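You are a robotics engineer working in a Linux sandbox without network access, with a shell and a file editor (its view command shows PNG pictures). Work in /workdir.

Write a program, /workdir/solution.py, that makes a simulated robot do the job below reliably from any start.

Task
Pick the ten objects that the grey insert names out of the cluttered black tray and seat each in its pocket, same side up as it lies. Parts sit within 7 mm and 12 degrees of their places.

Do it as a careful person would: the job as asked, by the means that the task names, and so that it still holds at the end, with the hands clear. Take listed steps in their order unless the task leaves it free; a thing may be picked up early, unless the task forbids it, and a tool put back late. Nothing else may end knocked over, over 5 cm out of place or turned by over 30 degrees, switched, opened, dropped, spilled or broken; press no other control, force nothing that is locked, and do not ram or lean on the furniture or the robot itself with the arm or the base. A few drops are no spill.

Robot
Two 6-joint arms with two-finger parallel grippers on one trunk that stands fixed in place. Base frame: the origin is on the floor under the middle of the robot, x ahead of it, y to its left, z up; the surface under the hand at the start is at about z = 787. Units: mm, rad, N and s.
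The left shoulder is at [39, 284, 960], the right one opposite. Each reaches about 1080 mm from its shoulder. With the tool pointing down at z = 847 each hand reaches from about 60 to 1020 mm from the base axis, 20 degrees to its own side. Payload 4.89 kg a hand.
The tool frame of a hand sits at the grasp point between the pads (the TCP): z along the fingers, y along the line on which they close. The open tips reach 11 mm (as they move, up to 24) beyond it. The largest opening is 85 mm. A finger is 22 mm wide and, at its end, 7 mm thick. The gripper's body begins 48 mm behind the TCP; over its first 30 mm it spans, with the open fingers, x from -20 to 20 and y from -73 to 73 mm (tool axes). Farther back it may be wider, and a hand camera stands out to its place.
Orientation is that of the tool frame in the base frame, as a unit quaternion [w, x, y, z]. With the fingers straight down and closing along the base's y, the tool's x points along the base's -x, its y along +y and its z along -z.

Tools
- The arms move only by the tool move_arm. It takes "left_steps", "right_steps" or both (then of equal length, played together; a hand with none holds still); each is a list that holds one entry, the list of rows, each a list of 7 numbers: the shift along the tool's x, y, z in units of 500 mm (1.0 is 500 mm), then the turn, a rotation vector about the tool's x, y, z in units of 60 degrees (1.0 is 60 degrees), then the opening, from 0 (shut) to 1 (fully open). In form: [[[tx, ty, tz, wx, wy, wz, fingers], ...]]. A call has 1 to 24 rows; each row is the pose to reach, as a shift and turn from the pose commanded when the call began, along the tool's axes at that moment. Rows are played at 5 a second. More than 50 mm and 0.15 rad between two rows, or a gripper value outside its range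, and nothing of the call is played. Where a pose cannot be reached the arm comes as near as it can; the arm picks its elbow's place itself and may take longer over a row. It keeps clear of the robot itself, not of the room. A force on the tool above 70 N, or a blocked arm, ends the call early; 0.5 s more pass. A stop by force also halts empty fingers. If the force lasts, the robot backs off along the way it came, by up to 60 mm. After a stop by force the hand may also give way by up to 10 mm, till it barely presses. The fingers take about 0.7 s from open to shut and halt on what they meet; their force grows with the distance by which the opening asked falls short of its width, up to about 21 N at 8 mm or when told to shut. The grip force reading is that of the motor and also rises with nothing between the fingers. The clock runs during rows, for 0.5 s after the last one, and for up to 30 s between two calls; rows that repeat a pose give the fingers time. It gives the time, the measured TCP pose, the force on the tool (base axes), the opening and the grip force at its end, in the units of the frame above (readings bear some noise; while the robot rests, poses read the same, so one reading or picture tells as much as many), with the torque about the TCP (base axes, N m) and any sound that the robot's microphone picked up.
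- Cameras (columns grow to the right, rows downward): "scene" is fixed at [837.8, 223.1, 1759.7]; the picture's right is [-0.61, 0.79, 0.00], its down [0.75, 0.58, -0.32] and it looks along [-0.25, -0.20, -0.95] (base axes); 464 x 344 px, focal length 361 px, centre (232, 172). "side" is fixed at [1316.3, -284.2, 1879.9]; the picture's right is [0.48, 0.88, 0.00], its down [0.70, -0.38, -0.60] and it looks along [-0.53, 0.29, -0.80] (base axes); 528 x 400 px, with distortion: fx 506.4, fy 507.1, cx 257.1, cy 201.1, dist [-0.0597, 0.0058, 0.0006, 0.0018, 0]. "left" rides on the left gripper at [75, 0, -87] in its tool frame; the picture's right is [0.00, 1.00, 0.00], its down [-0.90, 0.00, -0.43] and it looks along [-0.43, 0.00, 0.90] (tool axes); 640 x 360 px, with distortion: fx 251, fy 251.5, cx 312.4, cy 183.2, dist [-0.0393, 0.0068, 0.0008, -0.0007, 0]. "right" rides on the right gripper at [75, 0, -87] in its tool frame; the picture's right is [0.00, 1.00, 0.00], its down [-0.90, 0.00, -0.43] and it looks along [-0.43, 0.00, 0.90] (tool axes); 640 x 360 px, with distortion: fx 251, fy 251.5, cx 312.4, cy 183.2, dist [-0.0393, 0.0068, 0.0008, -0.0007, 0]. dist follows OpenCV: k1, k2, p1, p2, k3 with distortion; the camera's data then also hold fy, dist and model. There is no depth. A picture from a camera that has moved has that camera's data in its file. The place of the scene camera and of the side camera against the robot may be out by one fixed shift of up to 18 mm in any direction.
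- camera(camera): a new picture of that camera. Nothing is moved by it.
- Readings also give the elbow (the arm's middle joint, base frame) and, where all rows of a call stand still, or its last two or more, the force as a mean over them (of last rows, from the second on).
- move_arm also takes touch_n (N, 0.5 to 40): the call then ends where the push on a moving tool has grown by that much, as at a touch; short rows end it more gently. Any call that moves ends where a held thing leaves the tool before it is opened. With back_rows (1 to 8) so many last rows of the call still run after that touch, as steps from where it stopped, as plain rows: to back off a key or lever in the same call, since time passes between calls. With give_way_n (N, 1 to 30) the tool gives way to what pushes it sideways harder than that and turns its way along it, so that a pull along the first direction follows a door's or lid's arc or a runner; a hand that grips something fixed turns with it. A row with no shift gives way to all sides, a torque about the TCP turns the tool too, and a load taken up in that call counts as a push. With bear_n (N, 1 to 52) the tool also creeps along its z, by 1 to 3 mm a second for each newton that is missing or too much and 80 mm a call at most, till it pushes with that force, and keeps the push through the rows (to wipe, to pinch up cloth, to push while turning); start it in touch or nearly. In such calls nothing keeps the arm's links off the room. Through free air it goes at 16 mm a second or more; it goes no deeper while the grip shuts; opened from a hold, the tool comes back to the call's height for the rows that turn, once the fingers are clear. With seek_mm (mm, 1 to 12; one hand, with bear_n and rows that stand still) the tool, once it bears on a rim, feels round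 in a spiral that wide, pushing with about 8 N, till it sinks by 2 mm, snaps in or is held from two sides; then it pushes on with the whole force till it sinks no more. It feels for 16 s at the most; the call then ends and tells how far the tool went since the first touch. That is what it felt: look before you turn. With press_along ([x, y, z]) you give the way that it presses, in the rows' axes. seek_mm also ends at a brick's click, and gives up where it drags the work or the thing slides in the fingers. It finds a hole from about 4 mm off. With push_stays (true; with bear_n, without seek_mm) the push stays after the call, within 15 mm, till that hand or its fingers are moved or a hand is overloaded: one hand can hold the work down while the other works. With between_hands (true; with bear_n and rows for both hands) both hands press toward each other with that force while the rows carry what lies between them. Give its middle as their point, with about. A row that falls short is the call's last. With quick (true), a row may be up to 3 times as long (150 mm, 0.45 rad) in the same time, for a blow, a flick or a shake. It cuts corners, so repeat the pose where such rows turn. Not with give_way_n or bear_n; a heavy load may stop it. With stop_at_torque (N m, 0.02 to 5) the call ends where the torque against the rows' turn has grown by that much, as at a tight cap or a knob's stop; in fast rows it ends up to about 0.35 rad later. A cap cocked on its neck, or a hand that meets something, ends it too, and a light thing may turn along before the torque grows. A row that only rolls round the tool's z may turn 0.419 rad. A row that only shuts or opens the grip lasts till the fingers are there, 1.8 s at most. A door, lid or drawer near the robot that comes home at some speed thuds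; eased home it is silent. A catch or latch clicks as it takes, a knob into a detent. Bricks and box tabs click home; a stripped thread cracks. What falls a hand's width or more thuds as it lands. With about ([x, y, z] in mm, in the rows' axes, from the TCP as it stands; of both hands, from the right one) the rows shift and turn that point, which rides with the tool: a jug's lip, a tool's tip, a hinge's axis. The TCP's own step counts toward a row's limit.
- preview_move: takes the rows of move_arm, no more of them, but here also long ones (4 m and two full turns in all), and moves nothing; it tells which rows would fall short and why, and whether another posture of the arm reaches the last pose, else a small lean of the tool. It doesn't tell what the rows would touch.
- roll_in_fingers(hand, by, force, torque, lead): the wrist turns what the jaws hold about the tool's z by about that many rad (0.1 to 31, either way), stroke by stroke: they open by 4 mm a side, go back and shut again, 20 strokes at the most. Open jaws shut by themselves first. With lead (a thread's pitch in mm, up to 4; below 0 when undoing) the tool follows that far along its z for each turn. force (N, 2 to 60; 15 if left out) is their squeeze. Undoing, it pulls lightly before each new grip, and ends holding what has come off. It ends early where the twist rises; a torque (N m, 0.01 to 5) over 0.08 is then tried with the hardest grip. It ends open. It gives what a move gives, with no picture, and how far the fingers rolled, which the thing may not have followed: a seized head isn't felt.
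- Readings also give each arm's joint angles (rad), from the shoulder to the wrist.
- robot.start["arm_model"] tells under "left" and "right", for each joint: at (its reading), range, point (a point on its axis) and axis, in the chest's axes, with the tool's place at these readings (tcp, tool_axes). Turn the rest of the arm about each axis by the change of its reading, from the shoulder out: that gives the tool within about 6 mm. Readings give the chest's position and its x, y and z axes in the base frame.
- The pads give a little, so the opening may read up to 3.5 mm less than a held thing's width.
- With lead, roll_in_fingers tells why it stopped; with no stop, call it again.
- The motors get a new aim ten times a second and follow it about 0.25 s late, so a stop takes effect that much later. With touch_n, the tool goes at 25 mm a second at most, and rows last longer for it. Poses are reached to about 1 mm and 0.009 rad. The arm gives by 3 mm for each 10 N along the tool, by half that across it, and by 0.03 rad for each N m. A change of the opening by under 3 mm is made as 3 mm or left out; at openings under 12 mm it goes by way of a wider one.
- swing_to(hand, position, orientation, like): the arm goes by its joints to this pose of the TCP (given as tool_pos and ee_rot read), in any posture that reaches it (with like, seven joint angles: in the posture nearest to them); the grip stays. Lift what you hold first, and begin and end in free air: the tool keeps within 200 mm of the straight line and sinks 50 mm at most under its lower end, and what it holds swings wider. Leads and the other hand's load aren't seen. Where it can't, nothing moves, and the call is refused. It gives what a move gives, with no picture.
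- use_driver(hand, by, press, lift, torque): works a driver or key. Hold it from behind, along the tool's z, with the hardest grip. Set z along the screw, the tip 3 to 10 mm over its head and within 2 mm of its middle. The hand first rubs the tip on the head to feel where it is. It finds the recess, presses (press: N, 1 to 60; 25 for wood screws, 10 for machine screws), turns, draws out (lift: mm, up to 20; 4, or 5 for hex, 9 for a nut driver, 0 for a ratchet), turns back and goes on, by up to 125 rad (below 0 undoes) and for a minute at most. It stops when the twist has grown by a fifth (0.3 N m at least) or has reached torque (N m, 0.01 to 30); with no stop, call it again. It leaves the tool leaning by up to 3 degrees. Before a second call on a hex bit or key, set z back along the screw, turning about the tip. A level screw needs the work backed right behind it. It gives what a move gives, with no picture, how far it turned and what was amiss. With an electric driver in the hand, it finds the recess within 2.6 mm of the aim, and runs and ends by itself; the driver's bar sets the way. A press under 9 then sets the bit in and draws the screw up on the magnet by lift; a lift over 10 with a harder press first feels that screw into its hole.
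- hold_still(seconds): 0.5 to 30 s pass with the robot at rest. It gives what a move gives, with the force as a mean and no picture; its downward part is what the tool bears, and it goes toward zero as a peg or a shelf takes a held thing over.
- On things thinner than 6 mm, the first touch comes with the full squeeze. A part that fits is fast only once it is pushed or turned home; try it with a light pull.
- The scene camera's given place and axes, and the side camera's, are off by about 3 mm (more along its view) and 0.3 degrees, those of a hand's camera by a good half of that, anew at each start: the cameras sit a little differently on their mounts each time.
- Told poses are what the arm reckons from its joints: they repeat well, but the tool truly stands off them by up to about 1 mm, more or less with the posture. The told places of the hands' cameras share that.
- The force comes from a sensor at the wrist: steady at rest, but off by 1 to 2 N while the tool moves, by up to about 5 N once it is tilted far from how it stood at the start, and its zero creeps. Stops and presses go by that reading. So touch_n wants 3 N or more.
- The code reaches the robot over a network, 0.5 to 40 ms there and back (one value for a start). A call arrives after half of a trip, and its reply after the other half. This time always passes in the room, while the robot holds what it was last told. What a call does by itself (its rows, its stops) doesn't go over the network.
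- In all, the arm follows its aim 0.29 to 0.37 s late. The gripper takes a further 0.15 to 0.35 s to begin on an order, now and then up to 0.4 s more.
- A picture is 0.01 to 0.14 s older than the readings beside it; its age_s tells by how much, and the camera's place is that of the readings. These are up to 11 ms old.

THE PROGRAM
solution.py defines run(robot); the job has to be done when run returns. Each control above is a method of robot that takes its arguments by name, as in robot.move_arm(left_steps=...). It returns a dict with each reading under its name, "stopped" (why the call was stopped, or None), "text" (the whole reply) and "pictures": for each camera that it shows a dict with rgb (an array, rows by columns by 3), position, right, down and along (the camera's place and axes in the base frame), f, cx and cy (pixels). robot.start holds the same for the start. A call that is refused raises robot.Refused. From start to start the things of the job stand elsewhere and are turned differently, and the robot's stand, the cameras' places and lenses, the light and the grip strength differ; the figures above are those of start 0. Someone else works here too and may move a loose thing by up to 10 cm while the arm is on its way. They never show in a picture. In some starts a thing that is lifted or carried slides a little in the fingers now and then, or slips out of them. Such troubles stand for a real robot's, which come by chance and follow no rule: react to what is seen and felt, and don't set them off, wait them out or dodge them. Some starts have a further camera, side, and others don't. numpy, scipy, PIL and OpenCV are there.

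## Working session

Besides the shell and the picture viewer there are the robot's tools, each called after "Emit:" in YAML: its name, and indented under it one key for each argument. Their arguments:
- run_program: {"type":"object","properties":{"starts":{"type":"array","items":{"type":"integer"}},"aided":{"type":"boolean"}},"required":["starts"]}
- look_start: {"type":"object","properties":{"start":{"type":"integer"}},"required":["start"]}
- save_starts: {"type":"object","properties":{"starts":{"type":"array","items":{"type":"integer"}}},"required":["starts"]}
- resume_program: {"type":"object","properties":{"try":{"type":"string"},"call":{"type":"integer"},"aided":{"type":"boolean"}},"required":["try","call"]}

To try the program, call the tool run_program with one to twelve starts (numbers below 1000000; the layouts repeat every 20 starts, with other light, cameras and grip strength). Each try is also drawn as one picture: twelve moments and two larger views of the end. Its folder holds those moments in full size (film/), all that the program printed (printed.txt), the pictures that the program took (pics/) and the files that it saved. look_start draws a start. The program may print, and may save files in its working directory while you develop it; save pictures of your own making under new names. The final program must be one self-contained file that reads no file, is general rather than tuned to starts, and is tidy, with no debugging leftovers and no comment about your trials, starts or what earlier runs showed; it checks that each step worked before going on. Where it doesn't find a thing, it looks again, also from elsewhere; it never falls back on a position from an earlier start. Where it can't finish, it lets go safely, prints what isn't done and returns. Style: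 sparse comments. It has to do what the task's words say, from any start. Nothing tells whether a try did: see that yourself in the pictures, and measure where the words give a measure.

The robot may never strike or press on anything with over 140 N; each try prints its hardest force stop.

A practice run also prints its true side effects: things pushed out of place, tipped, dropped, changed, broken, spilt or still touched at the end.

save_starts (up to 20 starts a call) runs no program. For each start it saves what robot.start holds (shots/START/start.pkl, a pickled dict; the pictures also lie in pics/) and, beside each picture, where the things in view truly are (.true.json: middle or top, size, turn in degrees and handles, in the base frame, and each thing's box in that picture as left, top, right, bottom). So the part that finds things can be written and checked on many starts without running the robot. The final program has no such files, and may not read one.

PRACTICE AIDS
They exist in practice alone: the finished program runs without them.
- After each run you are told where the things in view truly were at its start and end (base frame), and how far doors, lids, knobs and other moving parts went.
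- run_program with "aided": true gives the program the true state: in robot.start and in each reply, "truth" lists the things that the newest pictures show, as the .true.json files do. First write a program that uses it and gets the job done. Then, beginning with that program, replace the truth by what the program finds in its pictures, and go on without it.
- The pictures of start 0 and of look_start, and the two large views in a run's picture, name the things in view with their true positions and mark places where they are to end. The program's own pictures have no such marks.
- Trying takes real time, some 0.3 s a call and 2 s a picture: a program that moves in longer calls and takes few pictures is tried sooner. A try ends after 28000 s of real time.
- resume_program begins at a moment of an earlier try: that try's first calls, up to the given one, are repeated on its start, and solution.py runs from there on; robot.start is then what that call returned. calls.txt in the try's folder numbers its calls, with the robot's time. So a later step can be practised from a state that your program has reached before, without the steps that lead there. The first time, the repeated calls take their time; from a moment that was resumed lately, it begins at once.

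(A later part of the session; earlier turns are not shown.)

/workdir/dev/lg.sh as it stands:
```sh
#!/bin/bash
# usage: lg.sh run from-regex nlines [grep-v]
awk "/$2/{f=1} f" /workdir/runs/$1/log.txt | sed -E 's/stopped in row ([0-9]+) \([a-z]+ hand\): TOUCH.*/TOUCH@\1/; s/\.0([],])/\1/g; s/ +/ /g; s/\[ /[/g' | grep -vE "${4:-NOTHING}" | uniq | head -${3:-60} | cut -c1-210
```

Emit:
run_program:
  starts: [100,101,102,103,104,105,108,110]
  aided: true

```text
start 100: the program ran to its end; ended at 331 s after 172 calls; force stops 0; side effects: none; picture: runs/015_start100/film.png
truly, at the start (base frame, mm): toy figure middle [688.0, -70.0, 824.0], turned -93.0 degrees; printed step block middle [667.0, -150.0, 840.0], turned -94.0 degrees; wall hook pack middle [790.0, -156.0, 821.0], turned -119.0 degrees; pipe connector middle [787.0, -225.0, 828.0], turned -90.0 degrees; self-inking stamp middle [661.0, -201.0, 821.0], turned 89.0 degrees; round tape measure middle [738.0, -114.0, 815.0], turned -90.0 degrees; hex prism middle [667.0, 81.0, 820.0], turned 0.0 degrees; spool middle [667.0, 18.0, 821.0], turned -90.0 degrees; cross block middle [626.0, 50.0, 818.0], turned -90.0 degrees; printed statuette middle [853.0, 89.0, 846.0], turned -90.0 degrees; kit insert middle [790.0, 320.0, 809.0], turned -90.0 degrees; square peg middle [530.0, 452.0, 822.0], turned -78.0 degrees; stamp grip middle [675.0, -202.0, 820.0], slid to -0.0 (shut 0.0, open 11.0); square peg middle [455.0, 456.0, 822.0], turned -84.0 degrees; square peg middle [380.0, 460.0, 822.0], turned -90.0 degrees; felt sample tile middle [662.0, 609.0, 791.0], turned -84.0 degrees
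truly, at the end (base frame, mm): toy figure middle [678.0, 248.0, 827.0], turned -90.0 degrees; printed step block middle [660.0, 360.0, 843.0], turned -90.0 degrees; wall hook pack middle [825.0, 409.0, 824.0], turned -90.0 degrees; pipe connector middle [679.0, 432.0, 831.0], turned -90.0 degrees; self-inking stamp middle [820.0, 222.0, 824.0], turned 90.0 degrees; round tape measure middle [794.0, 310.0, 818.0], turned -90.0 degrees; hex prism middle [870.0, 312.0, 823.0], turned -30.0 degrees; spool middle [940.0, 412.0, 824.0], turned -91.0 degrees; cross block middle [940.0, 330.0, 821.0], turned -90.0 degrees; printed statuette middle [940.0, 222.0, 849.0], turned -90.0 degrees; square peg middle [380.0, 460.0, 822.0], turned -90.0 degrees; square peg middle [455.0, 456.0, 822.0], turned -84.0 degrees; square peg middle [530.0, 452.0, 822.0], turned -78.0 degrees; trial card middle [450.0, 750.0, 788.0], turned -93.0 degrees; trial card middle [550.0, 750.0, 788.0], turned -86.0 degrees; felt sample tile middle [662.0, 609.0, 791.0], turned -84.0 degrees
truly, parts that move: stamp grip slides from 0 (shut) to 11 (open) mm: -0 at the start, -0 to -0 on the way, -0 at the end
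All ten parts are seated.
real 364s calls 172

start 101: the program ran to its end; ended at 385 s after 199 calls; force stops 0; side effects: none; picture: runs/015_start101/film.png
truly, at the start (base frame, mm): toy figure middle [738.0, -120.0, 824.0], turned -93.0 degrees; printed step block middle [717.0, -200.0, 840.0], turned -94.0 degrees; wall hook pack middle [840.0, -206.0, 821.0], turned -119.0 degrees; pipe connector middle [837.0, -275.0, 828.0], turned -90.0 degrees; self-inking stamp middle [711.0, -251.0, 821.0], turned 89.0 degrees; round tape measure middle [788.0, -164.0, 815.0], turned -90.0 degrees; hex prism middle [717.0, 31.0, 820.0], turned 0.0 degrees; spool middle [717.0, -32.0, 821.0], turned -90.0 degrees; cross block middle [676.0, 0.0, 818.0], turned -90.0 degrees; printed statuette middle [903.0, 39.0, 846.0], turned -90.0 degrees; stamp grip middle [725.0, -252.0, 820.0], slid to -0.0 (shut 0.0, open 11.0); square peg middle [505.0, 406.0, 822.0], turned -84.0 degrees; square peg middle [580.0, 402.0, 822.0], turned -78.0 degrees; square peg middle [430.0, 410.0, 822.0], turned -90.0 degrees
truly, at the end (base frame, mm): toy figure middle [728.0, 198.0, 827.0], turned -90.0 degrees; printed step block middle [709.0, 310.0, 843.0], turned -90.0 degrees; wall hook pack middle [876.0, 357.0, 824.0], turned -90.0 degrees; pipe connector middle [729.0, 381.0, 831.0], turned -90.0 degrees; self-inking stamp middle [870.0, 173.0, 824.0], turned 90.0 degrees; round tape measure middle [844.0, 263.0, 818.0], turned -90.0 degrees; hex prism middle [921.0, 262.0, 823.0], turned -30.0 degrees; spool middle [991.0, 363.0, 824.0], turned -90.0 degrees; cross block middle [990.0, 280.0, 821.0], turned 0.0 degrees; printed statuette middle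 [989.0, 172.0, 849.0], turned -90.0 degrees; square peg middle [430.0, 410.0, 822.0], turned -90.0 degrees; square peg middle [505.0, 406.0, 822.0], turned -84.0 degrees; square peg middle [580.0, 402.0, 822.0], turned -78.0 degrees; trial card middle [500.0, 700.0, 788.0], turned -93.0 degrees; trial card middle [600.0, 700.0, 788.0], turned -86.0 degrees
truly, parts that move: stamp grip slides from 0 (shut) to 11 (open) mm: -0 at the start, -0 to -0 on the way, -0 at the end
cross: the fingers did not get round it
All ten parts are seated.
real 406s calls 199

start 102: the program ran to its end; ended at 418 s after 215 calls; force stops 0; side effects: none; picture: runs/015_start102/film.png
truly, at the start (base frame, mm): toy figure middle [788.0, -120.0, 824.0], turned -93.0 degrees; printed step block middle [767.0, -200.0, 840.0], turned -94.0 degrees; wall hook pack middle [890.0, -206.0, 821.0], turned -119.0 degrees; pipe connector middle [887.0, -275.0, 828.0], turned -90.0 degrees; self-inking stamp middle [761.0, -251.0, 821.0], turned 89.0 degrees; round tape measure middle [838.0, -164.0, 815.0], turned -90.0 degrees; hex prism middle [767.0, 31.0, 820.0], turned 0.0 degrees; spool middle [767.0, -32.0, 821.0], turned -90.0 degrees; cross block middle [726.0, 0.0, 818.0], turned -90.0 degrees; printed statuette middle [953.0, 39.0, 846.0], turned -90.0 degrees; square peg middle [555.0, 406.0, 822.0], turned -84.0 degrees; square peg middle [480.0, 410.0, 822.0], turned -90.0 degrees; square peg middle [630.0, 402.0, 822.0], turned -78.0 degrees; stamp grip middle [775.0, -252.0, 820.0], slid to -0.0 (shut 0.0, open 11.0); kit insert middle [890.0, 270.0, 809.0], turned -90.0 degrees
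truly, at the end (base frame, mm): toy figure middle [778.0, 198.0, 827.0], turned -90.0 degrees; printed step block middle [760.0, 311.0, 843.0], turned -90.0 degrees; wall hook pack middle [927.0, 359.0, 824.0], turned -90.0 degrees; pipe connector middle [779.0, 381.0, 831.0], turned -90.0 degrees; self-inking stamp middle [919.0, 171.0, 824.0], turned 90.0 degrees; round tape measure middle [895.0, 263.0, 818.0], turned -93.0 degrees; hex prism middle [970.0, 262.0, 823.0], turned 30.0 degrees; spool middle [1040.0, 362.0, 824.0], turned -90.0 degrees; cross block middle [1039.0, 280.0, 821.0], turned -90.0 degrees; printed statuette middle [1041.0, 171.0, 849.0], turned -89.0 degrees; square peg middle [480.0, 410.0, 822.0], turned -90.0 degrees; square peg middle [555.0, 406.0, 822.0], turned -84.0 degrees; trial card middle [550.0, 700.0, 788.0], turned -93.0 degrees; square peg middle [630.0, 402.0, 822.0], turned -78.0 degrees; trial card middle [650.0, 700.0, 788.0], turned -86.0 degrees
truly, parts that move: stamp grip slides from 0 (shut) to 11 (open) mm: -0 at the start, -0 to -0 on the way, -0 at the end
hex: the fingers did not get round it
All ten parts are seated.
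real 428s calls 215

start 103: the program ran to its end; ended at 520 s after 261 calls; force stops 0; side effects: none; picture: runs/015_start103/film.png
truly, at the start (base frame, mm): toy figure middle [588.0, -219.0, 824.0], turned -93.0 degrees; printed step block middle [567.0, -300.0, 840.0], turned -94.0 degrees; wall hook pack middle [690.0, -306.0, 821.0], turned -119.0 degrees; pipe connector middle [687.0, -375.0, 828.0], turned -90.0 degrees; self-inking stamp middle [561.0, -351.0, 821.0], turned 89.0 degrees; round tape measure middle [638.0, -264.0, 815.0], turned -90.0 degrees; hex prism middle [567.0, -69.0, 820.0], turned 0.0 degrees; spool middle [567.0, -132.0, 821.0], turned -90.0 degrees; cross block middle [526.0, -100.0, 818.0], turned -90.0 degrees; printed statuette middle [753.0, -61.0, 846.0], turned -90.0 degrees; stamp grip middle [576.0, -351.0, 820.0], slid to -0.0 (shut 0.0, open 11.0); kit insert middle [690.0, 170.0, 809.0], turned -90.0 degrees; square peg middle [430.0, 302.0, 822.0], turned -78.0 degrees; square peg middle [355.0, 306.0, 822.0], turned -84.0 degrees; teether pack middle [783.0, -684.0, 835.0], turned -68.0 degrees; printed ramp middle [838.0, -582.0, 815.0], turned -87.0 degrees
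truly, at the end (base frame, mm): toy figure middle [578.0, 99.0, 827.0], turned -90.0 degrees; printed step block middle [560.0, 210.0, 843.0], turned -90.0 degrees; wall hook pack middle [715.0, 87.0, 859.0], turned -85.0 degrees; pipe connector middle [580.0, 282.0, 831.0], turned -91.0 degrees; self-inking stamp middle [719.0, 73.0, 824.0], turned 90.0 degrees; round tape measure middle [695.0, 162.0, 818.0], turned -91.0 degrees; hex prism middle [771.0, 163.0, 823.0], turned 30.0 degrees; spool middle [840.0, 260.0, 824.0], turned -91.0 degrees; cross block middle [840.0, 180.0, 821.0], turned -90.0 degrees; printed statuette middle [840.0, 73.0, 849.0], turned -90.0 degrees; trial card middle [350.0, 600.0, 788.0], turned -93.0 degrees; trial card middle [450.0, 600.0, 788.0], turned -86.0 degrees; aluminium sample tile middle [566.0, 537.0, 791.0], turned -89.0 degrees; felt sample tile middle [562.0, 459.0, 791.0], turned -84.0 degrees; acrylic sample tile middle [570.0, 615.0, 791.0], turned -94.0 degrees; square peg middle [355.0, 306.0, 822.0], turned -84.0 degrees
truly, parts that move: stamp grip slides from 0 (shut) to 11 (open) mm: -0 at the start, -0 to -0 on the way, -0 at the end
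spool: stopped in row 3 (left hand): the held thing left the tool; the commanded pose is now the measured one
hook pack: stopped in row 11 (right hand): the held thing left the tool; the commanded pose is now the measured one
hook pack: there is no room to take it
stamp: it was not found
hook pack: there is no room to take it
stamp: it was not found
hook pack: there is no room to take it
Not seated: stamp, hook pack
real 556s calls 261

start 104: the program ran to its end; ended at 616 s after 310 calls; force stops 0; side effects: none; picture: runs/015_start104/film.png
truly, at the start (base frame, mm): toy figure middle [738.0, -220.0, 824.0], turned -93.0 degrees; printed step block middle [717.0, -300.0, 840.0], turned -94.0 degrees; wall hook pack middle [840.0, -306.0, 821.0], turned -119.0 degrees; pipe connector middle [837.0, -375.0, 828.0], turned -90.0 degrees; self-inking stamp middle [711.0, -351.0, 821.0], turned 89.0 degrees; round tape measure middle [788.0, -264.0, 815.0], turned -90.0 degrees; hex prism middle [717.0, -69.0, 820.0], turned 0.0 degrees; spool middle [717.0, -132.0, 821.0], turned -90.0 degrees; cross block middle [676.0, -100.0, 818.0], turned -90.0 degrees; printed statuette middle [903.0, -61.0, 846.0], turned -90.0 degrees; square peg middle [505.0, 306.0, 822.0], turned -84.0 degrees; square peg middle [580.0, 302.0, 822.0], turned -78.0 degrees; square peg middle [430.0, 310.0, 822.0], turned -90.0 degrees; stamp grip middle [725.0, -352.0, 820.0], slid to -0.0 (shut 0.0, open 11.0); kit insert middle [840.0, 170.0, 809.0], turned -90.0 degrees
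truly, at the end (base frame, mm): toy figure middle [728.0, 98.0, 827.0], turned -90.0 degrees; printed step block middle [709.0, 209.0, 843.0], turned -90.0 degrees; wall hook pack middle [876.0, 259.0, 824.0], turned -90.0 degrees; pipe connector middle [728.0, 281.0, 831.0], turned -90.0 degrees; self-inking stamp middle [870.0, 72.0, 824.0], turned 90.0 degrees; round tape measure middle [843.0, 161.0, 818.0], turned -92.0 degrees; hex prism middle [919.0, 163.0, 823.0], turned -30.0 degrees; spool middle [989.0, 262.0, 824.0], turned 129.0 degrees; cross block middle [990.0, 180.0, 821.0], turned 0.0 degrees; printed statuette middle [989.0, 71.0, 849.0], turned -89.0 degrees; trial card middle [500.0, 600.0, 788.0], turned -93.0 degrees; square peg middle [430.0, 310.0, 822.0], turned -90.0 degrees; trial card middle [600.0, 600.0, 788.0], turned -86.0 degrees; square peg middle [505.0, 306.0, 822.0], turned -84.0 degrees; square peg middle [580.0, 302.0, 822.0], turned -78.0 degrees
truly, parts that move: stamp grip slides from 0 (shut) to 11 (open) mm: -0 at the start, -0 to -0 on the way, -0 at the end
spool: the left hand did not get there
spool: the left hand did not get there
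spool: there is no room to take it
cross: the fingers did not get round it
All ten parts are seated.
real 612s calls 310

start 105: the program ran to its end; ended at 582 s after 303 calls; force stops 0; side effects: none; picture: runs/015_start105/film.png
truly, at the start (base frame, mm): toy figure middle [795.0, -23.0, 824.0], turned -92.0 degrees; printed step block middle [774.0, -104.0, 840.0], turned -93.0 degrees; wall hook pack middle [898.0, -109.0, 821.0], turned -118.0 degrees; pipe connector middle [895.0, -177.0, 828.0], turned -90.0 degrees; self-inking stamp middle [769.0, -155.0, 821.0], turned 90.0 degrees; round tape measure middle [845.0, -67.0, 815.0], turned -89.0 degrees; hex prism middle [771.0, 127.0, 820.0], turned 1.0 degrees; spool middle [772.0, 64.0, 821.0], turned -89.0 degrees; cross block middle [731.0, 96.0, 818.0], turned -89.0 degrees; printed statuette middle [957.0, 137.0, 846.0], turned -89.0 degrees; stamp grip middle [783.0, -155.0, 820.0], slid to -0.0 (shut 0.0, open 11.0); square peg middle [555.0, 506.0, 822.0], turned -84.0 degrees; square peg middle [480.0, 510.0, 822.0], turned -90.0 degrees; square peg middle [630.0, 502.0, 822.0], turned -78.0 degrees
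truly, at the end (base frame, mm): toy figure middle [779.0, 297.0, 827.0], turned -91.0 degrees; printed step block middle [759.0, 410.0, 843.0], turned -90.0 degrees; wall hook pack middle [926.0, 459.0, 824.0], turned -90.0 degrees; pipe connector middle [579.0, 135.0, 804.0], turned 21.0 degrees; self-inking stamp middle [920.0, 272.0, 824.0], turned 90.0 degrees; round tape measure middle [896.0, 362.0, 818.0], turned -89.0 degrees; hex prism middle [972.0, 362.0, 823.0], turned 30.0 degrees; spool middle [1039.0, 462.0, 824.0], turned -75.0 degrees; cross block middle [1040.0, 380.0, 821.0], turned -90.0 degrees; printed statuette middle [1040.0, 272.0, 849.0], turned -90.0 degrees; square peg middle [480.0, 510.0, 822.0], turned -90.0 degrees; square peg middle [555.0, 506.0, 822.0], turned -84.0 degrees; square peg middle [630.0, 502.0, 822.0], turned -78.0 degrees; trial card middle [550.0, 800.0, 788.0], turned -93.0 degrees
truly, parts that move: stamp grip slides from 0 (shut) to 11 (open) mm: -0 at the start, -0 to -0 on the way, -0 at the end
spool: the left hand did not get there
spool: there is no room to take it
cross: the fingers did not get round it
hex: stopped in row 3 (left hand): the held thing left the tool; the commanded pose is now the measured one
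connector: stopped in row 5 (right hand): the held thing left the tool; the commanded pose is now the measured one
connector: stopped in row 6 (right hand): the held thing left the tool; the commanded pose is now the measured one
connector: stopped in row 8 (left hand): the held thing left the tool; the commanded pose is now the measured one
connector: there is no room to take it
connector: there is no room to take it
Not seated: connector
real 599s calls 303

start 108: the program ran to its end; ended at 527 s after 273 calls; force stops 2, the hardest at 78 N; side effects: none; picture: runs/015_start108/film.png
truly, at the start (base frame, mm): toy figure middle [738.0, -20.0, 824.0], turned -93.0 degrees; printed step block middle [717.0, -100.0, 840.0], turned -94.0 degrees; wall hook pack middle [840.0, -106.0, 821.0], turned -119.0 degrees; pipe connector middle [837.0, -175.0, 828.0], turned -90.0 degrees; self-inking stamp middle [711.0, -151.0, 821.0], turned 89.0 degrees; round tape measure middle [788.0, -64.0, 815.0], turned -90.0 degrees; hex prism middle [717.0, 131.0, 820.0], turned 0.0 degrees; spool middle [717.0, 68.0, 821.0], turned -90.0 degrees; cross block middle [676.0, 100.0, 818.0], turned -90.0 degrees; printed statuette middle [903.0, 139.0, 846.0], turned -90.0 degrees; stamp grip middle [725.0, -152.0, 820.0], slid to -0.0 (shut 0.0, open 11.0); square peg middle [580.0, 502.0, 822.0], turned -78.0 degrees; square peg middle [505.0, 506.0, 822.0], turned -84.0 degrees; square peg middle [430.0, 510.0, 822.0], turned -90.0 degrees
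truly, at the end (base frame, mm): toy figure middle [728.0, 297.0, 827.0], turned -90.0 degrees; printed step block middle [710.0, 410.0, 843.0], turned -90.0 degrees; wall hook pack middle [876.0, 459.0, 824.0], turned -90.0 degrees; pipe connector middle [727.0, 481.0, 831.0], turned -91.0 degrees; self-inking stamp middle [870.0, 271.0, 824.0], turned 90.0 degrees; round tape measure middle [842.0, 361.0, 818.0], turned -90.0 degrees; hex prism middle [920.0, 361.0, 823.0], turned 30.0 degrees; spool middle [991.0, 462.0, 824.0], turned -90.0 degrees; cross block middle [989.0, 380.0, 821.0], turned -90.0 degrees; printed statuette middle [989.0, 271.0, 849.0], turned -90.0 degrees; square peg middle [430.0, 510.0, 822.0], turned -90.0 degrees; square peg middle [505.0, 506.0, 822.0], turned -84.0 degrees; square peg middle [580.0, 502.0, 822.0], turned -78.0 degrees; trial card middle [500.0, 800.0, 788.0], turned -93.0 degrees
truly, parts that move: stamp grip slides from 0 (shut) to 11 (open) mm: -0 at the start, -0 to -0 on the way, -0 at the end
tape: stopped in row 3 (left hand): the held thing left the tool; the commanded pose is now the measured one
hook pack: the left hand did not get there
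tape: it is not where it seemed to be
tape: stopped in row 5 (left hand): the force on the tool passed its limit at 78 N (the readings are from after the stop); the commanded pose is now the measured one
All ten parts are seated.
real 563s calls 273

start 110: the program ran to its end; ended at 389 s after 197 calls; force stops 0; side effects: none; picture: runs/015_start110/film.png
truly, at the start (base frame, mm): toy figure middle [638.0, -220.0, 824.0], turned -93.0 degrees; printed step block middle [617.0, -300.0, 840.0], turned -94.0 degrees; wall hook pack middle [740.0, -306.0, 821.0], turned -119.0 degrees; pipe connector middle [737.0, -375.0, 828.0], turned -90.0 degrees; self-inking stamp middle [611.0, -351.0, 821.0], turned 89.0 degrees; round tape measure middle [688.0, -264.0, 815.0], turned -90.0 degrees; hex prism middle [617.0, -69.0, 820.0], turned 0.0 degrees; spool middle [617.0, -132.0, 821.0], turned -90.0 degrees; cross block middle [576.0, -100.0, 818.0], turned -90.0 degrees; printed statuette middle [803.0, -61.0, 846.0], turned -90.0 degrees; stamp grip middle [625.0, -352.0, 820.0], slid to -0.0 (shut 0.0, open 11.0); square peg middle [480.0, 302.0, 822.0], turned -78.0 degrees; square peg middle [405.0, 306.0, 822.0], turned -84.0 degrees; picking tray middle [769.0, -214.0, 831.0], turned -90.0 degrees; square peg middle [330.0, 310.0, 822.0], turned -90.0 degrees; dish brush middle [751.0, -153.0, 841.0], turned -71.0 degrees
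truly, at the end (base frame, mm): toy figure middle [628.0, 98.0, 827.0], turned -90.0 degrees; printed step block middle [609.0, 210.0, 843.0], turned -90.0 degrees; wall hook pack middle [776.0, 259.0, 824.0], turned -90.0 degrees; pipe connector middle [629.0, 281.0, 831.0], turned -90.0 degrees; self-inking stamp middle [769.0, 72.0, 824.0], turned 90.0 degrees; round tape measure middle [743.0, 162.0, 818.0], turned -90.0 degrees; hex prism middle [820.0, 162.0, 823.0], turned 30.0 degrees; spool middle [890.0, 262.0, 824.0], turned -63.0 degrees; cross block middle [890.0, 180.0, 821.0], turned -90.0 degrees; printed statuette middle [890.0, 72.0, 849.0], turned -89.0 degrees; trial card middle [400.0, 600.0, 788.0], turned -93.0 degrees; trial card middle [500.0, 600.0, 788.0], turned -86.0 degrees; square peg middle [405.0, 306.0, 822.0], turned -84.0 degrees; square peg middle [330.0, 310.0, 822.0], turned -90.0 degrees; square peg middle [480.0, 302.0, 822.0], turned -78.0 degrees; aluminium sample tile middle [616.0, 537.0, 791.0], turned -89.0 degrees
truly, parts that move: stamp grip slides from 0 (shut) to 11 (open) mm: -0 at the start, -0 to -0 on the way, -0 at the end
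spool: stopped in row 11 (left hand): the held thing left the tool; the commanded pose is now the measured one
hex: the fingers did not get round it
All ten parts are seated.
real 420s calls 197
```

```bash
cd /workdir; ls runs/015_start101 | grep -v -E "snap|state"; dev/lg.sh 015_start101 "=== cross" 22; echo; dev/lg.sh 015_start102 "=== hex" 12; echo;  dev/lg.sh 015_start110 "=== hex" 12
```

```text
calls.txt
film
film.png
fits.pkl
log.txt
pics
printed.txt
solution.py
=== cross call 29 real 80s
PLAN cross cost 1.1 left grip(0, 0, 25) tilt 16 yaw -0 op 47 side [0. 0. 0.] goal [990.7 280. 806.1 -0. -0. 0.1]
 #30 60s l travel<approach n13 [672.7, -0.6, 936.8] w47.3 g0.1 F[-0.6, 0, 0.6] 
FIT approach cross v[31] s0.96 at [676. -0.4 818. ] [0. 0. 0.1] d[0.1 -0.7 0. 0. -0. 0.4] TRUE [676, 0, 818] yaw -90.0 tilt 0 z [803, 833]
 #32 65s l feel<grasp n20 [672.7, 0.1, 842.2] w47.3 g0.1 F[-0.5, 0.2, 1] 
 #33 66s l set_opening<grasp n3 [672.7, 0.1, 842.2] w0.0 g24.1 F[-0.4, 0.4, 1] 
 #34 68s l set_opening<grasp n3 [672.7, 0.1, 842.2] w47.6 g0.2 F[-0.5, 0.1, 1.1] 
cross: the fingers did not get round it
 #35 70s l travel<look n4 [672.6, -0.1, 934.9] w47.6 g0.0 F[-0.7, 0.2, 0.4] 
 #36 72s l travel<look n6 [710.9, 31.9, 978.9] w85.3 g0.1 F[0, 1.5, 0.8] 
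 #38 74s l travel<look n7 [692.4, -45.6, 980.1] w85.3 g0.0 F[0.5, -0.4, -1.6] 
SEARCH cross v[37, 39] s0.89 [710.2 -41.3 803.5 0.1 -0.3 -0.5] 0.4s TRUE [710, -41, 818] yaw -91.0 tilt 0 z [803, 833]
PLAN cross cost 2.1 left grip(0, 0, 25) tilt 16 yaw -91 op 47 side [0. 0. 0.] goal [990.7 280. 806.1 -0. -0. 90.1]
 #40 79s l travel<approach n20 [710.1, -37.6, 934.8] w47.3 g0.0 F[0.7, 1.5, 1.3] 
FIT approach cross v[41] s0.96 at [710.2 -41. 818.5] [0.1 -0.3 -0.4] d[0.1 0.3 0. -0. 0. 0.1] TRUE [710, -41, 818] yaw -91.0 tilt 0 z [803, 833]
 #42 84s l feel<grasp n20 [710.4, -36.6, 842.2] w47.3 g0.1 F[1, 1.2, 0.8] 
 #43 85s l set_opening<grasp n3 [710.3, -36.6, 842.2] w32.0 g31.6 F[0.8, 0.6, 1.5] 
 #44 87s l transfer<seat n6 [710, -37.2, 942.7] w32.0 g31.5 F[-0.2, 1.4, 1.5] 
 #45 92s l travel<deliver n19 [986.5, 279.9, 941.8] w32.0 g32.2 F[-0.3, -0.4, 0.2] 
FIT in_hand cross v[46] s0.98 at [991.7 280. 917.7] [0.1 -0.1 90.1] d[0.8 -0.2 -0.4 -0.3 0.2 0. ] TRUE [991, 280, 918] yaw 0.0 tilt 0 z [903, 933]
OUT insert s0.93 [840.5 269.4 819.1 0. -0.1 0.1]
 #47 93s l lower<deliver n3 [985, 279.1, 872.3] w32.0 g31.8 F[-1.3, 0.3, 1.1] 

=== hex call 53 real 116s
PLAN hex cost 1.0 left grip(0, 0, 26) tilt 16 yaw -1 op 46 side [0. 0. 0.] goal [969.6 261.3 806.2 -0. -0.1 0. ]
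 #54 99s l travel<approach n9 [762, 30.4, 936.4] w45.9 g0.1 F[-0.4, -0.4, -0.8] 
FIT approach hex v[55] s0.89 at [766.8 30.6 820. ] [0. 0. 30.4] d[1.3 -0.1 0. 0. 0. 1.2] TRUE [767, 31, 820] yaw 0.0 tilt 0 z [803, 837]
 #56 104s l feel<grasp n20 [762.8, 30.8, 843.6] w45.9 g0.1 F[-0.3, -1.2, 0] 
 #57 106s l set_opening<grasp n3 [762.9, 30.8, 843.6] w0.0 g21.1 F[-0.8, -0.5, 0.3] 
 #58 108s l set_opening<grasp n3 [762.9, 30.8, 843.6] w45.9 g0.2 F[-0.8, -0.8, 0.1] 
hex: the fingers did not get round it
 #59 109s l travel<look n4 [762.6, 30.5, 933.8] w45.9 g0.1 F[-0.1, -0.5, -0.3] 
 #60 111s l travel<look n6 [803.6, 65.1, 978.6] w85.1 g0.0 F[0, -0.4, -0.9] 
 #62 113s l travel<look n7 [758.5, -1.4, 983.5] w85.1 g0.1 F[-0.3, 0.1, -0.6] 
SEARCH hex v[61, 63] s0.90 [747.7 -43.3 804.4 -0.5 0.1 32.7] 0.3s TRUE [748, -43, 820] yaw 3.0 tilt 0 z [803, 837]

=== hex call 64 real 150s
PLAN hex cost 0.4 left grip(0, 0, 26) tilt 0 yaw -60 op 46 side [0. 0. 0.] goal [820.2 162.1 806.2 -0. -0.1 59.9]
 #65 122s l travel<approach n14 [615.9, -66.7, 935.5] w45.5 g0.0 F[0.4, -0.2, 0.1] 
FIT approach hex v[66] s0.88 at [617.1 -68.8 820. ] [0. -0. 30.4] d[0. -0.4 0. 0. -0. 0.5] TRUE [617, -69, 820] yaw 0.0 tilt 0 z [803, 837]
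 #67 126s l feel<grasp n20 [617.3, -69.5, 843.9] w45.5 g0.1 F[0.1, 0, 0.6] 
 #68 128s l set_opening<grasp n3 [617.5, -69.1, 843.9] w0.0 g18.9 F[0.3, -0.2, 0.1] 
 #69 130s l set_opening<grasp n3 [617.5, -69.1, 843.9] w46.7 g0.1 F[0.3, -0.1, 0.1] 
hex: the fingers did not get round it
 #70 132s l travel<look n4 [617, -69, 935.3] w46.7 g0.0 F[-0.5, -0.5, 0.1] 
 #71 135s l travel<look n13 [651, -38.1, 979.9] w85.1 g0.0 F[-0.2, -0.6, -0.1] 
 #73 137s l travel<look n7 [633, -114.9, 978.5] w85.1 g0.0 F[0.6, -0.1, -0.3] 
SEARCH hex v[72, 74] s0.83 [601.7 -133.1 804.2 -0.2 0.1 35.9] 0.3s TRUE [602, -133, 820] yaw 5.0 tilt 0 z [803, 837]
```

```bash
cd /workdir; dev/lg.sh 015_start104 "=== spool" 44 "^OUT"; echo; dev/lg.sh 015_start105 "=== spool" 22 "^OUT"
```

```text
=== spool call 17 real 50s
PLAN spool cost 1.1 left grip(0, 0, 30) tilt 16 yaw -15 op 47 side [0. 0. 0.] goal [988.2 263.1 806. 0. -0. -0.2]
 #18 38s l travel<approach n7 [713.2, -131.3, 935.2] w47.3 g0.1 F[-0.3, -0.4, -0.3] 
FIT approach spool v[19] s0.84 at [716.5 -131.9 821. ] [-0. -0. 0.] d[0.2 0.1 0. -0. -0. 0. ] TRUE [717, -132, 821] yaw -90.0 tilt 0 z [803, 839]
 #20 42s l feel<grasp n20 [713.9, -132, 844.1] w47.3 g0.0 F[-0.9, 0, 0.3] 
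 #21 44s l set_opening<grasp n3 [713.9, -132, 844.6] w31.7 g37.6 F[-0.6, -0.4, 1] 
 #22 46s l transfer<seat n6 [714.1, -130.7, 945.3] w31.7 g37.6 F[-0.6, -0.2, -0.8] 
 #23 49s l travel<deliver n13 [985.2, 264.5, 942.1] w31.7 g37.8 F[-0.9, -0.6, -0.4] 
FIT in_hand spool v[24] s0.63 at [987.3 263.8 919. ] [-0.7 -1. -0.1] d[0. -0.2 0.5 -0.5 -0.9 0.1] TRUE [988, 264, 918] yaw -90.0 tilt 1 z [900, 937]
FIT in_hand spool v[24] s0.60 at [987.6 263.7 918.8] [-0.5 -0.3 -0.1] d[-1.7 0.3 7. -0.3 -0.2 0.1] TRUE [988, 264, 918] yaw -90.0 tilt 1 z [900, 937]
FIT in_hand spool v[24] s0.56 at [988.1 263.6 919.3] [1.9 8.8 -0.1] d[3.5 -1.1 2.5 -1.8 -5.6 0.1] TRUE [988, 264, 918] yaw -90.0 tilt 1 z [900, 937]
FIT in_hand spool v[24] s0.64 at [985.2 264.4 919.9] [-3.1 -10.2 -0.1] d[-6.6 1.7 4.2 0.9 4.4 -0. ] TRUE [988, 264, 918] yaw -90.0 tilt 1 z [900, 937]
FIT in_hand spool v[24] s0.31 at [985.8 264.6 922. ] [6.3 20.6 -0.3] d[3.6 -0.4 3.2 -1.4 -8.3 -0.3] TRUE [988, 264, 918] yaw -90.0 tilt 1 z [900, 937]
FIT in_hand spool v[24] s0.62 at [981.3 265.3 922.5] [-5.8 -18.7 -0.2] d[-14.3 3.4 5.4 2.2 10.3 -0.2] TRUE [988, 264, 918] yaw -90.0 tilt 1 z [900, 937]
 #25 51s l lower<deliver n3 [990.2, 260.9, 884.6] w31.7 g37.3 F[-0.2, 0, -0.2] left hand out of reach, approached as far as the arm can: row 3 (row 3: joint 3 at its end (1 is at the shoulder); short by 12.0 mm
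 #26 52s l set_opening<put_back n3 [990.2, 260.8, 884.4] w31.7 g37.8 F[-0.4, -0.1, 0.1] 
 #27 53s l travel<put_back n3 [988, 261.8, 900.5] w31.7 g37.8 F[-0.4, -0.4, -0.8] left hand out of reach, approached as far as the arm can: row 2 (row 2: joint 3 at its end (1 is at the shoulder); short by 17.0
 #28 56s l feel<put_back n12 [988.1, 261.6, 859.6] w31.2 g37.7 F[-0.2, 0.1, 1] TOUCH@11
 #29 58s l set_opening<let_go n3 [988.1, 261.6, 859.6] w40.7 g0.0 F[-0.3, -0.1, 0.5] 
 #30 59s l let_go<put_back n7 [986.8, 261.5, 912] w40.7 g0.0 F[-0.8, -0.1, -0.3] left hand out of reach, approached as far as the arm can: row 4 (row 4: joint 3 at its end (1 is at the shoulder); short by 10.0 
spool: the left hand did not get there
 #31 60s l travel<look n1 [985.6, 262, 923] w40.7 g0.0 F[-0.2, -0.5, -0.1] left hand out of reach, approached as far as the arm can: row 1 (row 1: joint 3 at its end (1 is at the shoulder); short by 12.0 mm and
spool: the left hand did not get there
 #32 63s l travel<look n12 [732.2, -86.2, 978.3] w85.1 g0.1 F[-1.2, 1.4, -0.4] 
 #34 68s l park<use n19 [400.4, 540.8, 1119.7] w85.1 g0.1 F[0.8, -0.4, -0.3] 
 #35 72s r travel<look n16 [753.1, -169.2, 977.9] w85.1 g0.0 F[-0.7, 0.1, -0.2] 
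SEARCH spool v[33, 36] s0.00 None 0.1s TRUE [1003, 260, 828] yaw -98.0 tilt 62 z [804, 853]
SEARCH spool v[33, 36] s0.00 None 0.0s TRUE [1003, 260, 828] yaw -98.0 tilt 62 z [804, 853]
 #37 74s r travel<look n6 [788.7, -294.9, 1051.7] w85.1 g0.0 F[-0.3, 0.5, -0.2] 
 #39 75s r travel<look n5 [866.2, -305.2, 1050.5] w85.1 g0.0 F[-0.9, -0.9, -0.5] 
 #41 79s r park<use n14 [399.8, -539.5, 1118.1] w85.1 g0.1 F[-0.1, 0.4, 0.1] 
 #42 83s l travel<look n19 [724.8, -94.7, 1049.6] w85.1 g0.1 F[-1.5, 0, -0.8] 
 #44 85s l travel<look n5 [839.2, -75.6, 1040.3] w85.1 g0.0 F[-1.4, 0.4, -0.6] 
SEARCH figure v[38, 40, 43, 45] s0.78 [737.9 -219.8 802.9 -0. 0. -3.1] 0.2s TRUE [738, -220, 824] yaw -93.0 tilt 0 z [803, 844]
SEARCH hook pack v[38, 40, 43, 45] s0.73 [843. -306.7 803. -0. 0. -28.9] 0.1s TRUE [840, -306, 821] yaw -119.0 tilt 0 z [803, 838]
SEARCH hex v[38, 40, 43, 45] s0.80 [716.3 -68.7 803. -0. 0. 28.8] 0.1s TRUE [717, -69, 820] yaw 0.0 tilt 0 z [803, 837]
SEARCH spool v[38, 40, 43, 45] s0.00 None 0.0s TRUE [1003, 260, 828] yaw -98.0 tilt 62 z [804, 853]
SEARCH step block v[38, 40, 43, 45] s0.78 [716.7 -300.6 803.1 -0. 0. -3.9] 0.1s TRUE [717, -300, 840] yaw -94.0 tilt 0 z [803, 878]
SEARCH statuette v[38, 40, 43, 45] s0.78 [902.5 -60.8 803. -0. 0. -0.2] 0.1s TRUE [903, -61, 846] yaw -90.0 tilt 0 z [803, 890]
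SEARCH connector v[38, 40, 43, 45] s0.86 [835.8 -375.2 803.8 -0. 0. -0.3] 0.1s TRUE [837, -375, 828] yaw -90.0 tilt 0 z [803, 852]
SEARCH tape v[38, 40, 43, 45] s0.69 [787.7 -264.6 803. 0. -0. -0. ] 0.9s TRUE [788, -264, 815] yaw -90.0 tilt 0 z [803, 827]
SEARCH cross v[38, 40, 43, 45] s0.88 [675. -100. 803. -0. 0. 0.] 0.0s TRUE [676, -100, 818] yaw -90.0 tilt 0 z [803, 833]
SEARCH stamp v[38, 40, 43, 45] s0.77 [712.6 -352. 803.1 -0. 0. -0.6] 0.1s TRUE [711, -351, 821] yaw 89.0 tilt 92 z [802, 840]
 #46 92s l park<use n20 [398, 538, 1118.2] w85.1 g0.1 F[0.5, -0.6, -0.4] 

=== spool call 17 real 56s
PLAN spool cost 1.6 left grip(0, 0, 30) tilt 24 yaw 0 op 47 side [0. 0. 0.] goal [1036.8 458.9 805.9 -0. 0. -0. ]
 #18 41s l travel<approach n6 [767.3, 64.1, 934.9] w47.2 g0.1 F[0.3, -0.5, -0.7] 
FIT approach spool v[19] s0.83 at [771.6 63.9 821. ] [-0. -0. 0.] d[-0.8 0.3 0. 0. -0. 0. ] TRUE [772, 64, 821] yaw -89.0 tilt 0 z [803, 839]
 #20 46s l feel<grasp n20 [767.2, 64.1, 844] w47.2 g0.1 F[1.3, 0.3, -1.1] 
 #21 48s l set_opening<grasp n3 [767.1, 64.1, 844.2] w31.7 g24.1 F[1.3, 0.1, -0.7] 
 #22 50s l transfer<seat n6 [767.6, 63.8, 944.3] w31.7 g24.4 F[0.9, 0.4, -2.2] 
 #23 53s l travel<deliver n13 [1030.8, 459.8, 945.7] w31.7 g23.8 F[0.3, 0, -1.7] 
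FIT in_hand spool v[24] s0.61 at [1034.8 459.7 923.1] [-0.4 -2.1 0.2] d[0.2 -0.3 0.6 -0.5 -2.1 0.1] TRUE [1036, 460, 923] yaw -89.0 tilt 0 z [905, 941]
FIT in_hand spool v[24] s0.61 at [1035.1 459.7 922.9] [-0.4 -2.1 0.1] d[-2.4 -0.4 6.8 -0.5 -2. 0. ] TRUE [1036, 460, 923] yaw -89.0 tilt 0 z [905, 941]
FIT in_hand spool v[24] s0.51 at [1033.4 460. 925.2] [0.4 9.3 0.1] d[0.8 0.2 4.2 0.3 -5.6 -0.1] TRUE [1036, 460, 923] yaw -89.0 tilt 0 z [905, 941]
FIT in_hand spool v[24] s0.61 at [1033.9 459.7 922.8] [-0.1 -12.2 0.1] d[-5.8 -0.3 3. -0.3 2.8 -0. ] TRUE [1036, 460, 923] yaw -89.0 tilt 0 z [905, 941]
FIT in_hand spool v[24] s0.21 at [1030. 460.6 927.7] [1.4 22.7 -0. ] d[-0.4 1.1 4.8 1.1 -7.2 -0.5] TRUE [1036, 460, 923] yaw -89.0 tilt 0 z [905, 941]
FIT in_hand spool v[24] s0.51 at [1030.7 459.8 924.2] [-0.1 -22.3 0.1] d[-12.7 -0.2 3.2 -0.3 7.7 -0. ] TRUE [1036, 460, 923] yaw -89.0 tilt 0 z [905, 941]
 #25 54s l lower<deliver n3 [1036.8, 460.3, 897.6] w31.7 g24.0 F[0.3, -0.7, -1.2] left hand out of reach, approached as far as the arm can: row 3 (row 3: joint 3 at its end (1 is at the shoulder); short by 24.0
 #26 56s l set_opening<put_back n3 [1037, 460.4, 897.6] w31.7 g24.0 F[0.4, -0.4, -1.4] 
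 #27 57s l travel<put_back n2 [1034.6, 460.6, 916.3] w31.7 g23.4 F[0.9, 0.2, -2] left hand out of reach, approached as far as the arm can: row 2 (row 2: joint 3 at its end (1 is at the shoulder); short by 19.0 
 #28 60s l feel<put_back n15 [1034.7, 460.2, 859.8] w31.7 g23.4 F[1.2, 0.7, 0.2] TOUCH@14
 #29 62s l set_opening<let_go n3 [1034.7, 460.2, 859.8] w42.5 g0.1 F[1, 0.3, -0.5] 
 #30 64s l let_go<put_back n7 [1032.4, 460.1, 930.5] w42.5 g0.0 F[0.2, -0.3, -1.3] left hand out of reach, approached as far as the arm can: row 5 (row 5: joint 3 at its end (1 is at the shoulder); short by 10.
spool: the left hand did not get there
 #31 67s l travel<look n12 [808.1, 99.4, 977.4] w84.8 g0.0 F[0.3, -1.2, 0.5] 
```

```bash
cd /workdir; dev/lg.sh 015_start108 "=== tape" 75 "^OUT|in_hand|park<use|SEARCH (figure|hex|spool|step|stat|conn|cross|stamp)"
```

```text
=== tape call 101 real 219s
PLAN tape cost 1.0 left grip(6, 0, 15) tilt 8 yaw -30 op 60 side [-16.6 6.9 0. ] goal [844.6 360.4 806. -0.1 0. -0.2]
 #102 192s l travel<approach n11 [778.8, -61.4, 934.4] w60.5 g0.0 F[0, 0.9, 0.5] 
FIT approach tape v[103] s0.92 at [787.4 -64.1 815. ] [-0. -0. -0.] d[0.5 1.2 0. -0. -0. -0. ] TRUE [788, -64, 815] yaw -90.0 tilt 0 z [803, 827]
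 #104 197s l feel<grasp n22 [781, -59.8, 834.5] w60.5 g0.0 F[-0.2, 0.7, 0.9] 
 #105 199s l set_opening<grasp n3 [780.8, -60.4, 834.2] w43.9 g42.6 F[0.1, 0.8, 1.1] 
 #106 201s l transfer<seat n5 [764.9, -53.3, 836.3] w43.9 g42.1 F[-0.1, 0.2, 0.3] 
 #107 203s l transfer<seat n6 [763.3, -52.8, 934.8] w43.9 g42.5 F[0, 0.7, 0] 
 #108 206s l travel<deliver n12 [840, 363.8, 932.8] w43.9 g42.5 F[0, 0.1, 0.3] 
 #110 208s l lower<deliver n3 [838.5, 364.3, 863.6] w32.6 g0.1 F[0.6, -0.1, 0.4] stopped in row 3 (left hand): the held thing left the tool; the commanded pose is now the measured one
 #111 209s l set_opening<put_back n3 [838.4, 364.4, 863.7] w0.0 g34.5 F[0.7, 0.3, 0.2] 
tape: stopped in row 3 (left hand): the held thing left the tool; the commanded pose is now the measured one
 #112 210s l travel<look n3 [839, 364.6, 934.6] w0.0 g34.9 F[-0.3, 0.6, 0] 
 #113 213s l travel<look n9 [854.6, 409.6, 979.6] w85.3 g0.0 F[-1.4, 0.8, 0.8] 
 #115 215s l travel<look n7 [854.9, 318.9, 978.9] w85.3 g0.1 F[-0.1, -0.1, 0.4] 
SEARCH tape v[114, 116] s0.62 [842.1 361.7 810.6 4. -0.5 -0. ] 0.3s TRUE [843, 360, 818] yaw -90.0 tilt 0 z [806, 830]
SEARCH tape v[114, 116] s0.49 [844.8 361. 838.1 -78.3 5.6 83.3] 0.4s TRUE [843, 360, 818] yaw -90.0 tilt 0 z [806, 830]
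SEARCH tape v[114, 116] s0.54 [850.7 363.1 818.6 -66.3 -43.3 128.2] 0.4s TRUE [843, 360, 818] yaw -90.0 tilt 0 z [806, 830]
=== tape SEATED
=== hook pack call 116 real 248s
PLAN hook pack cost 1.1 left grip[-57.5 1.5 35.1] tilt 45 yaw 61 op 36 side [-30.7 16.8 -0. ] goal [880.3 459.1 805.8 -0.1 0. -0.4]
 #117 221s l travel<approach n19 [802.1, -82.9, 933.9] w36.4 g0.0 F[0.2, 3.3, 2.3] 
FIT approach hook pack v[118] s0.73 at [839.6 -106.9 821. ] [-0. -0. -29.6] d[-0.3 0.3 0. -0. -0. -0.9] TRUE [840, -106, 821] yaw -119.0 tilt 0 z [803, 838]
 #119 226s l feel<pinch n23 [801.5, -81.3, 849.3] w36.4 g0.0 F[-0.6, 3.3, 2.8] 
 #120 228s l set_opening<pinch n3 [802.7, -82.3, 857.8] w13.9 g43.1 F[1.4, 3.4, 14.3] 
 #121 230s l transfer_pack<seat n7 [772.9, -66.2, 868.4] w9.5 g43.0 F[3.7, 1.3, 12.9] 
 #122 232s l transfer_pack<seat n8 [775, -66.6, 990.1] w0.7 g35.1 F[0.2, 3.1, 2.3] 
 #123 234s l set_opening<put_back n3 [775, -66.6, 990.1] w0.7 g35.5 F[0.3, 3.1, 2.1] 
 #124 235s l travel<put_back n3 [771.9, -65.9, 998.4] w0.7 g35.2 F[-0.1, 3.2, 2.5] 
 #125 240s l feel<put_back n24 [772.1, -65.9, 888.3] w0.7 g34.5 F[0, 2.9, 3.9] TOUCH@24
 #126 242s l set_opening<let_go n3 [772, -65.9, 888.4] w10.9 g0.1 F[-0.1, 2.9, 2.8] 
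 #127 244s l let_go<put_back n7 [772, -66.1, 968.5] w10.9 g0.1 F[-0.8, 3.3, 2.2] 
hook pack: the left hand did not get there
 #128 248s l travel<look n17 [788.5, -19.9, 978.8] w84.7 g0.0 F[-0.1, 0.4, 0.3] 
 #131 257s r travel<look n17 [809.2, -102.2, 977.8] w85.3 g0.0 F[-0.4, -0.2, -0.9] 
SEARCH hook pack v[129, 132] s0.84 [780.7 -74.5 803.2 -1.5 -0.8 -34.8] 0.3s TRUE [778, -73, 821] yaw -125.0 tilt 0 z [803, 838]
PLAN hook pack cost 1.3 left grip[-57.5 1.5 35.1] tilt 46 yaw 56 op 36 side [-28.7 20. -0.8] goal [880.3 459.1 805.8 -0.1 0. -0.4]
 #134 266s l travel<approach n21 [743.1, -43.6, 935] w35.7 g0.0 F[0.2, 3.3, 3] 
FIT approach hook pack v[135] s0.74 at [777.6 -73.9 821.1] [-1.5 -0.8 -35.1] d[-0.2 -0.1 -0. 0. 0. -0.3] TRUE [778, -73, 821] yaw -125.0 tilt 0 z [803, 838]
 #136 272s l feel<pinch n23 [741.8, -44.9, 848.9] w35.7 g0.1 F[-0.6, 3.5, 1.9] 
 #137 274s l set_opening<pinch n3 [742.6, -45.3, 857.8] w13.3 g42.8 F[-4.3, 4.5, 18.8] 
 #138 276s l transfer_pack<seat n7 [715, -25.9, 865.9] w9.5 g42.6 F[2.6, 1.1, 11.7] 
 #139 278s l transfer_pack<seat n8 [716.3, -26.6, 990.5] w0.7 g35.5 F[0.7, 3.3, 1.6] 
 #140 282s l travel<deliver_pack n14 [850.1, 460.4, 989.2] w0.7 g34.8 F[1.2, 3.5, 2.1] 
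 #142 283s l deliver_pack<transfer_pack n4 [851, 460.2, 918.6] w0.7 g35.5 F[0.6, 3.4, 2.4] 
 #143 285s l feel<deliver_pack n6 [850.9, 460.4, 890.2] w0.7 g35.1 F[0.7, 3.3, 2.5] 
 #144 287s l set_opening<transfer_pack n3 [850.9, 460.4, 890.2] w36.0 g0.0 F[0, 3.3, 2.5] 
 #145 289s l feel<transfer_pack n9 [826.8, 461.8, 852.3] w36.0 g0.0 F[0.9, 3.4, 2.7] 
 #146 291s l transfer_pack<seat n5 [794.7, 461.1, 884.4] w36.0 g0.1 F[1.1, 3.4, 2.3] 
 #147 292s l travel<look n3 [795, 461, 935] w36.0 g0.1 F[-0.2, 3.2, 1.9] 
 #148 297s l travel<look n22 [900.3, 458, 960.8] w85.3 g0.2 F[-0.9, -0.4, -0.1] 
FIT check hook pack v[149] s1.00 at [871. 458.7 823.4] [-0.3 -0. -0.1] d[-0.8 0.5 -0.4 -0.2 -0.1 0.1] TRUE [871, 459, 824] yaw -90.0 tilt 0 z [806, 841]
 #150 301s l travel<nudge_pack n16 [800.4, 463.9, 935.6] w0.0 g23.5 F[0.2, 0.3, 0.4] 
 #151 305s l feel<nudge_pack n16 [800.1, 464.7, 859.1] w0.0 g23.6 F[-0.7, -0.2, 0.5] 
 #152 308s l nudge_pack<seat n9 [815.1, 463.1, 859.8] w0.0 g23.2 F[-0.6, 0.1, 0] 
 #153 309s l nudge_pack<seat n2 [812, 463.8, 859.8] w0.0 g23.0 F[-0.8, 0.3, 0.5] 
 #154 310s l travel<look n4 [811.8, 463.8, 935.3] w0.0 g23.7 F[-0.3, 0.5, 0] 
 #155 314s l travel<look n16 [900.9, 458.3, 960.7] w85.3 g0.0 F[-0.4, 0.7, 0.2] 
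FIT check hook pack v[156] s1.00 at [875.2 458.8 823.2] [-0.4 0.4 0.1] d[-2. 0.6 -0.7 -0.2 0.4 0.3] TRUE [876, 459, 824] yaw -90.0 tilt 0 z [806, 841]
=== hook pack SEATED
=== connector call 156 real 339s
 #157 319s l travel<look n16 [498.5, -21.7, 1018.9] w85.3 g0.1 F[-0.3, -0.5, 0.2] 
PLAN connector cost 5.7 right grip(50, -5, 40) tilt 0 yaw -0 op 34 side [0. 0. 0.] goal [476.1 -0.1 787.7 0. 0. 0. ]
 #160 328s r travel<approach n19 [883.9, -180, 934.7] w34.3 g0.1 F[-0.4, 0.2, -0.1] 
FIT approach connector v[161] s0.91 at [836.4 -174.9 828.3] [0. 0. -0.1] d[1.1 0.2 0. 0. 0. 0.3] TRUE [837, -175, 828] yaw -90.0 tilt 0 z [803, 852]
 #162 332s r feel<grasp n17 [886.1, -180.6, 859.3] w34.3 g0.1 F[0.2, 0.3, -0.2] 
 #163 334s r set_opening<grasp n3 [886.1, -180.4, 859.5] w26.5 g42.6 F[0, 0.8, 0.5] 
 #164 336s r transfer<seat n6 [886.2, -180.3, 960] w26.5 g43.1 F[-0.1, 0.2, -1.2] 
 #165 338s r travel<deliver n11 [526.2, -5.8, 958.9] w26.5 g42.5 F[0.1, -0.1, -0.9] 
 #167 340s r lower<deliver n5 [525.9, -4.4, 858.5] w26.5 g42.8 F[0.3, 0.4, -0.8] 
 #168 342s r feel<lower n5 [526.4, -4.7, 844.4] w26.5 g42.7 F[-0.1, 0, 0.6] TOUCH@5
 #169 344s r set_opening<let_go n3 [526.2, -4.6, 844.4] w36.0 g0.0 F[-0.2, 0.1, -0.1] 
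 #170 346s r let_go<transfer n7 [525.6, -4.7, 934.8] w36.0 g0.0 F[-0.5, 0.6, -1] 
FIT check connector v[171] s0.93 at [476.7 -0.5 812.1] [0.7 0.2 0.5] d[-0. -0.2 -0.1 0.7 0.2 0.5] TRUE [477, -1, 812] yaw -90.0 tilt 0 z [787, 837]
PLAN connector cost 0.5 left grip(11, 0, 15) tilt 1 yaw 0 op 42 side [0. 0. 0.] goal [727.6 482.1 805.8 -0.2 0. -0.2]
```

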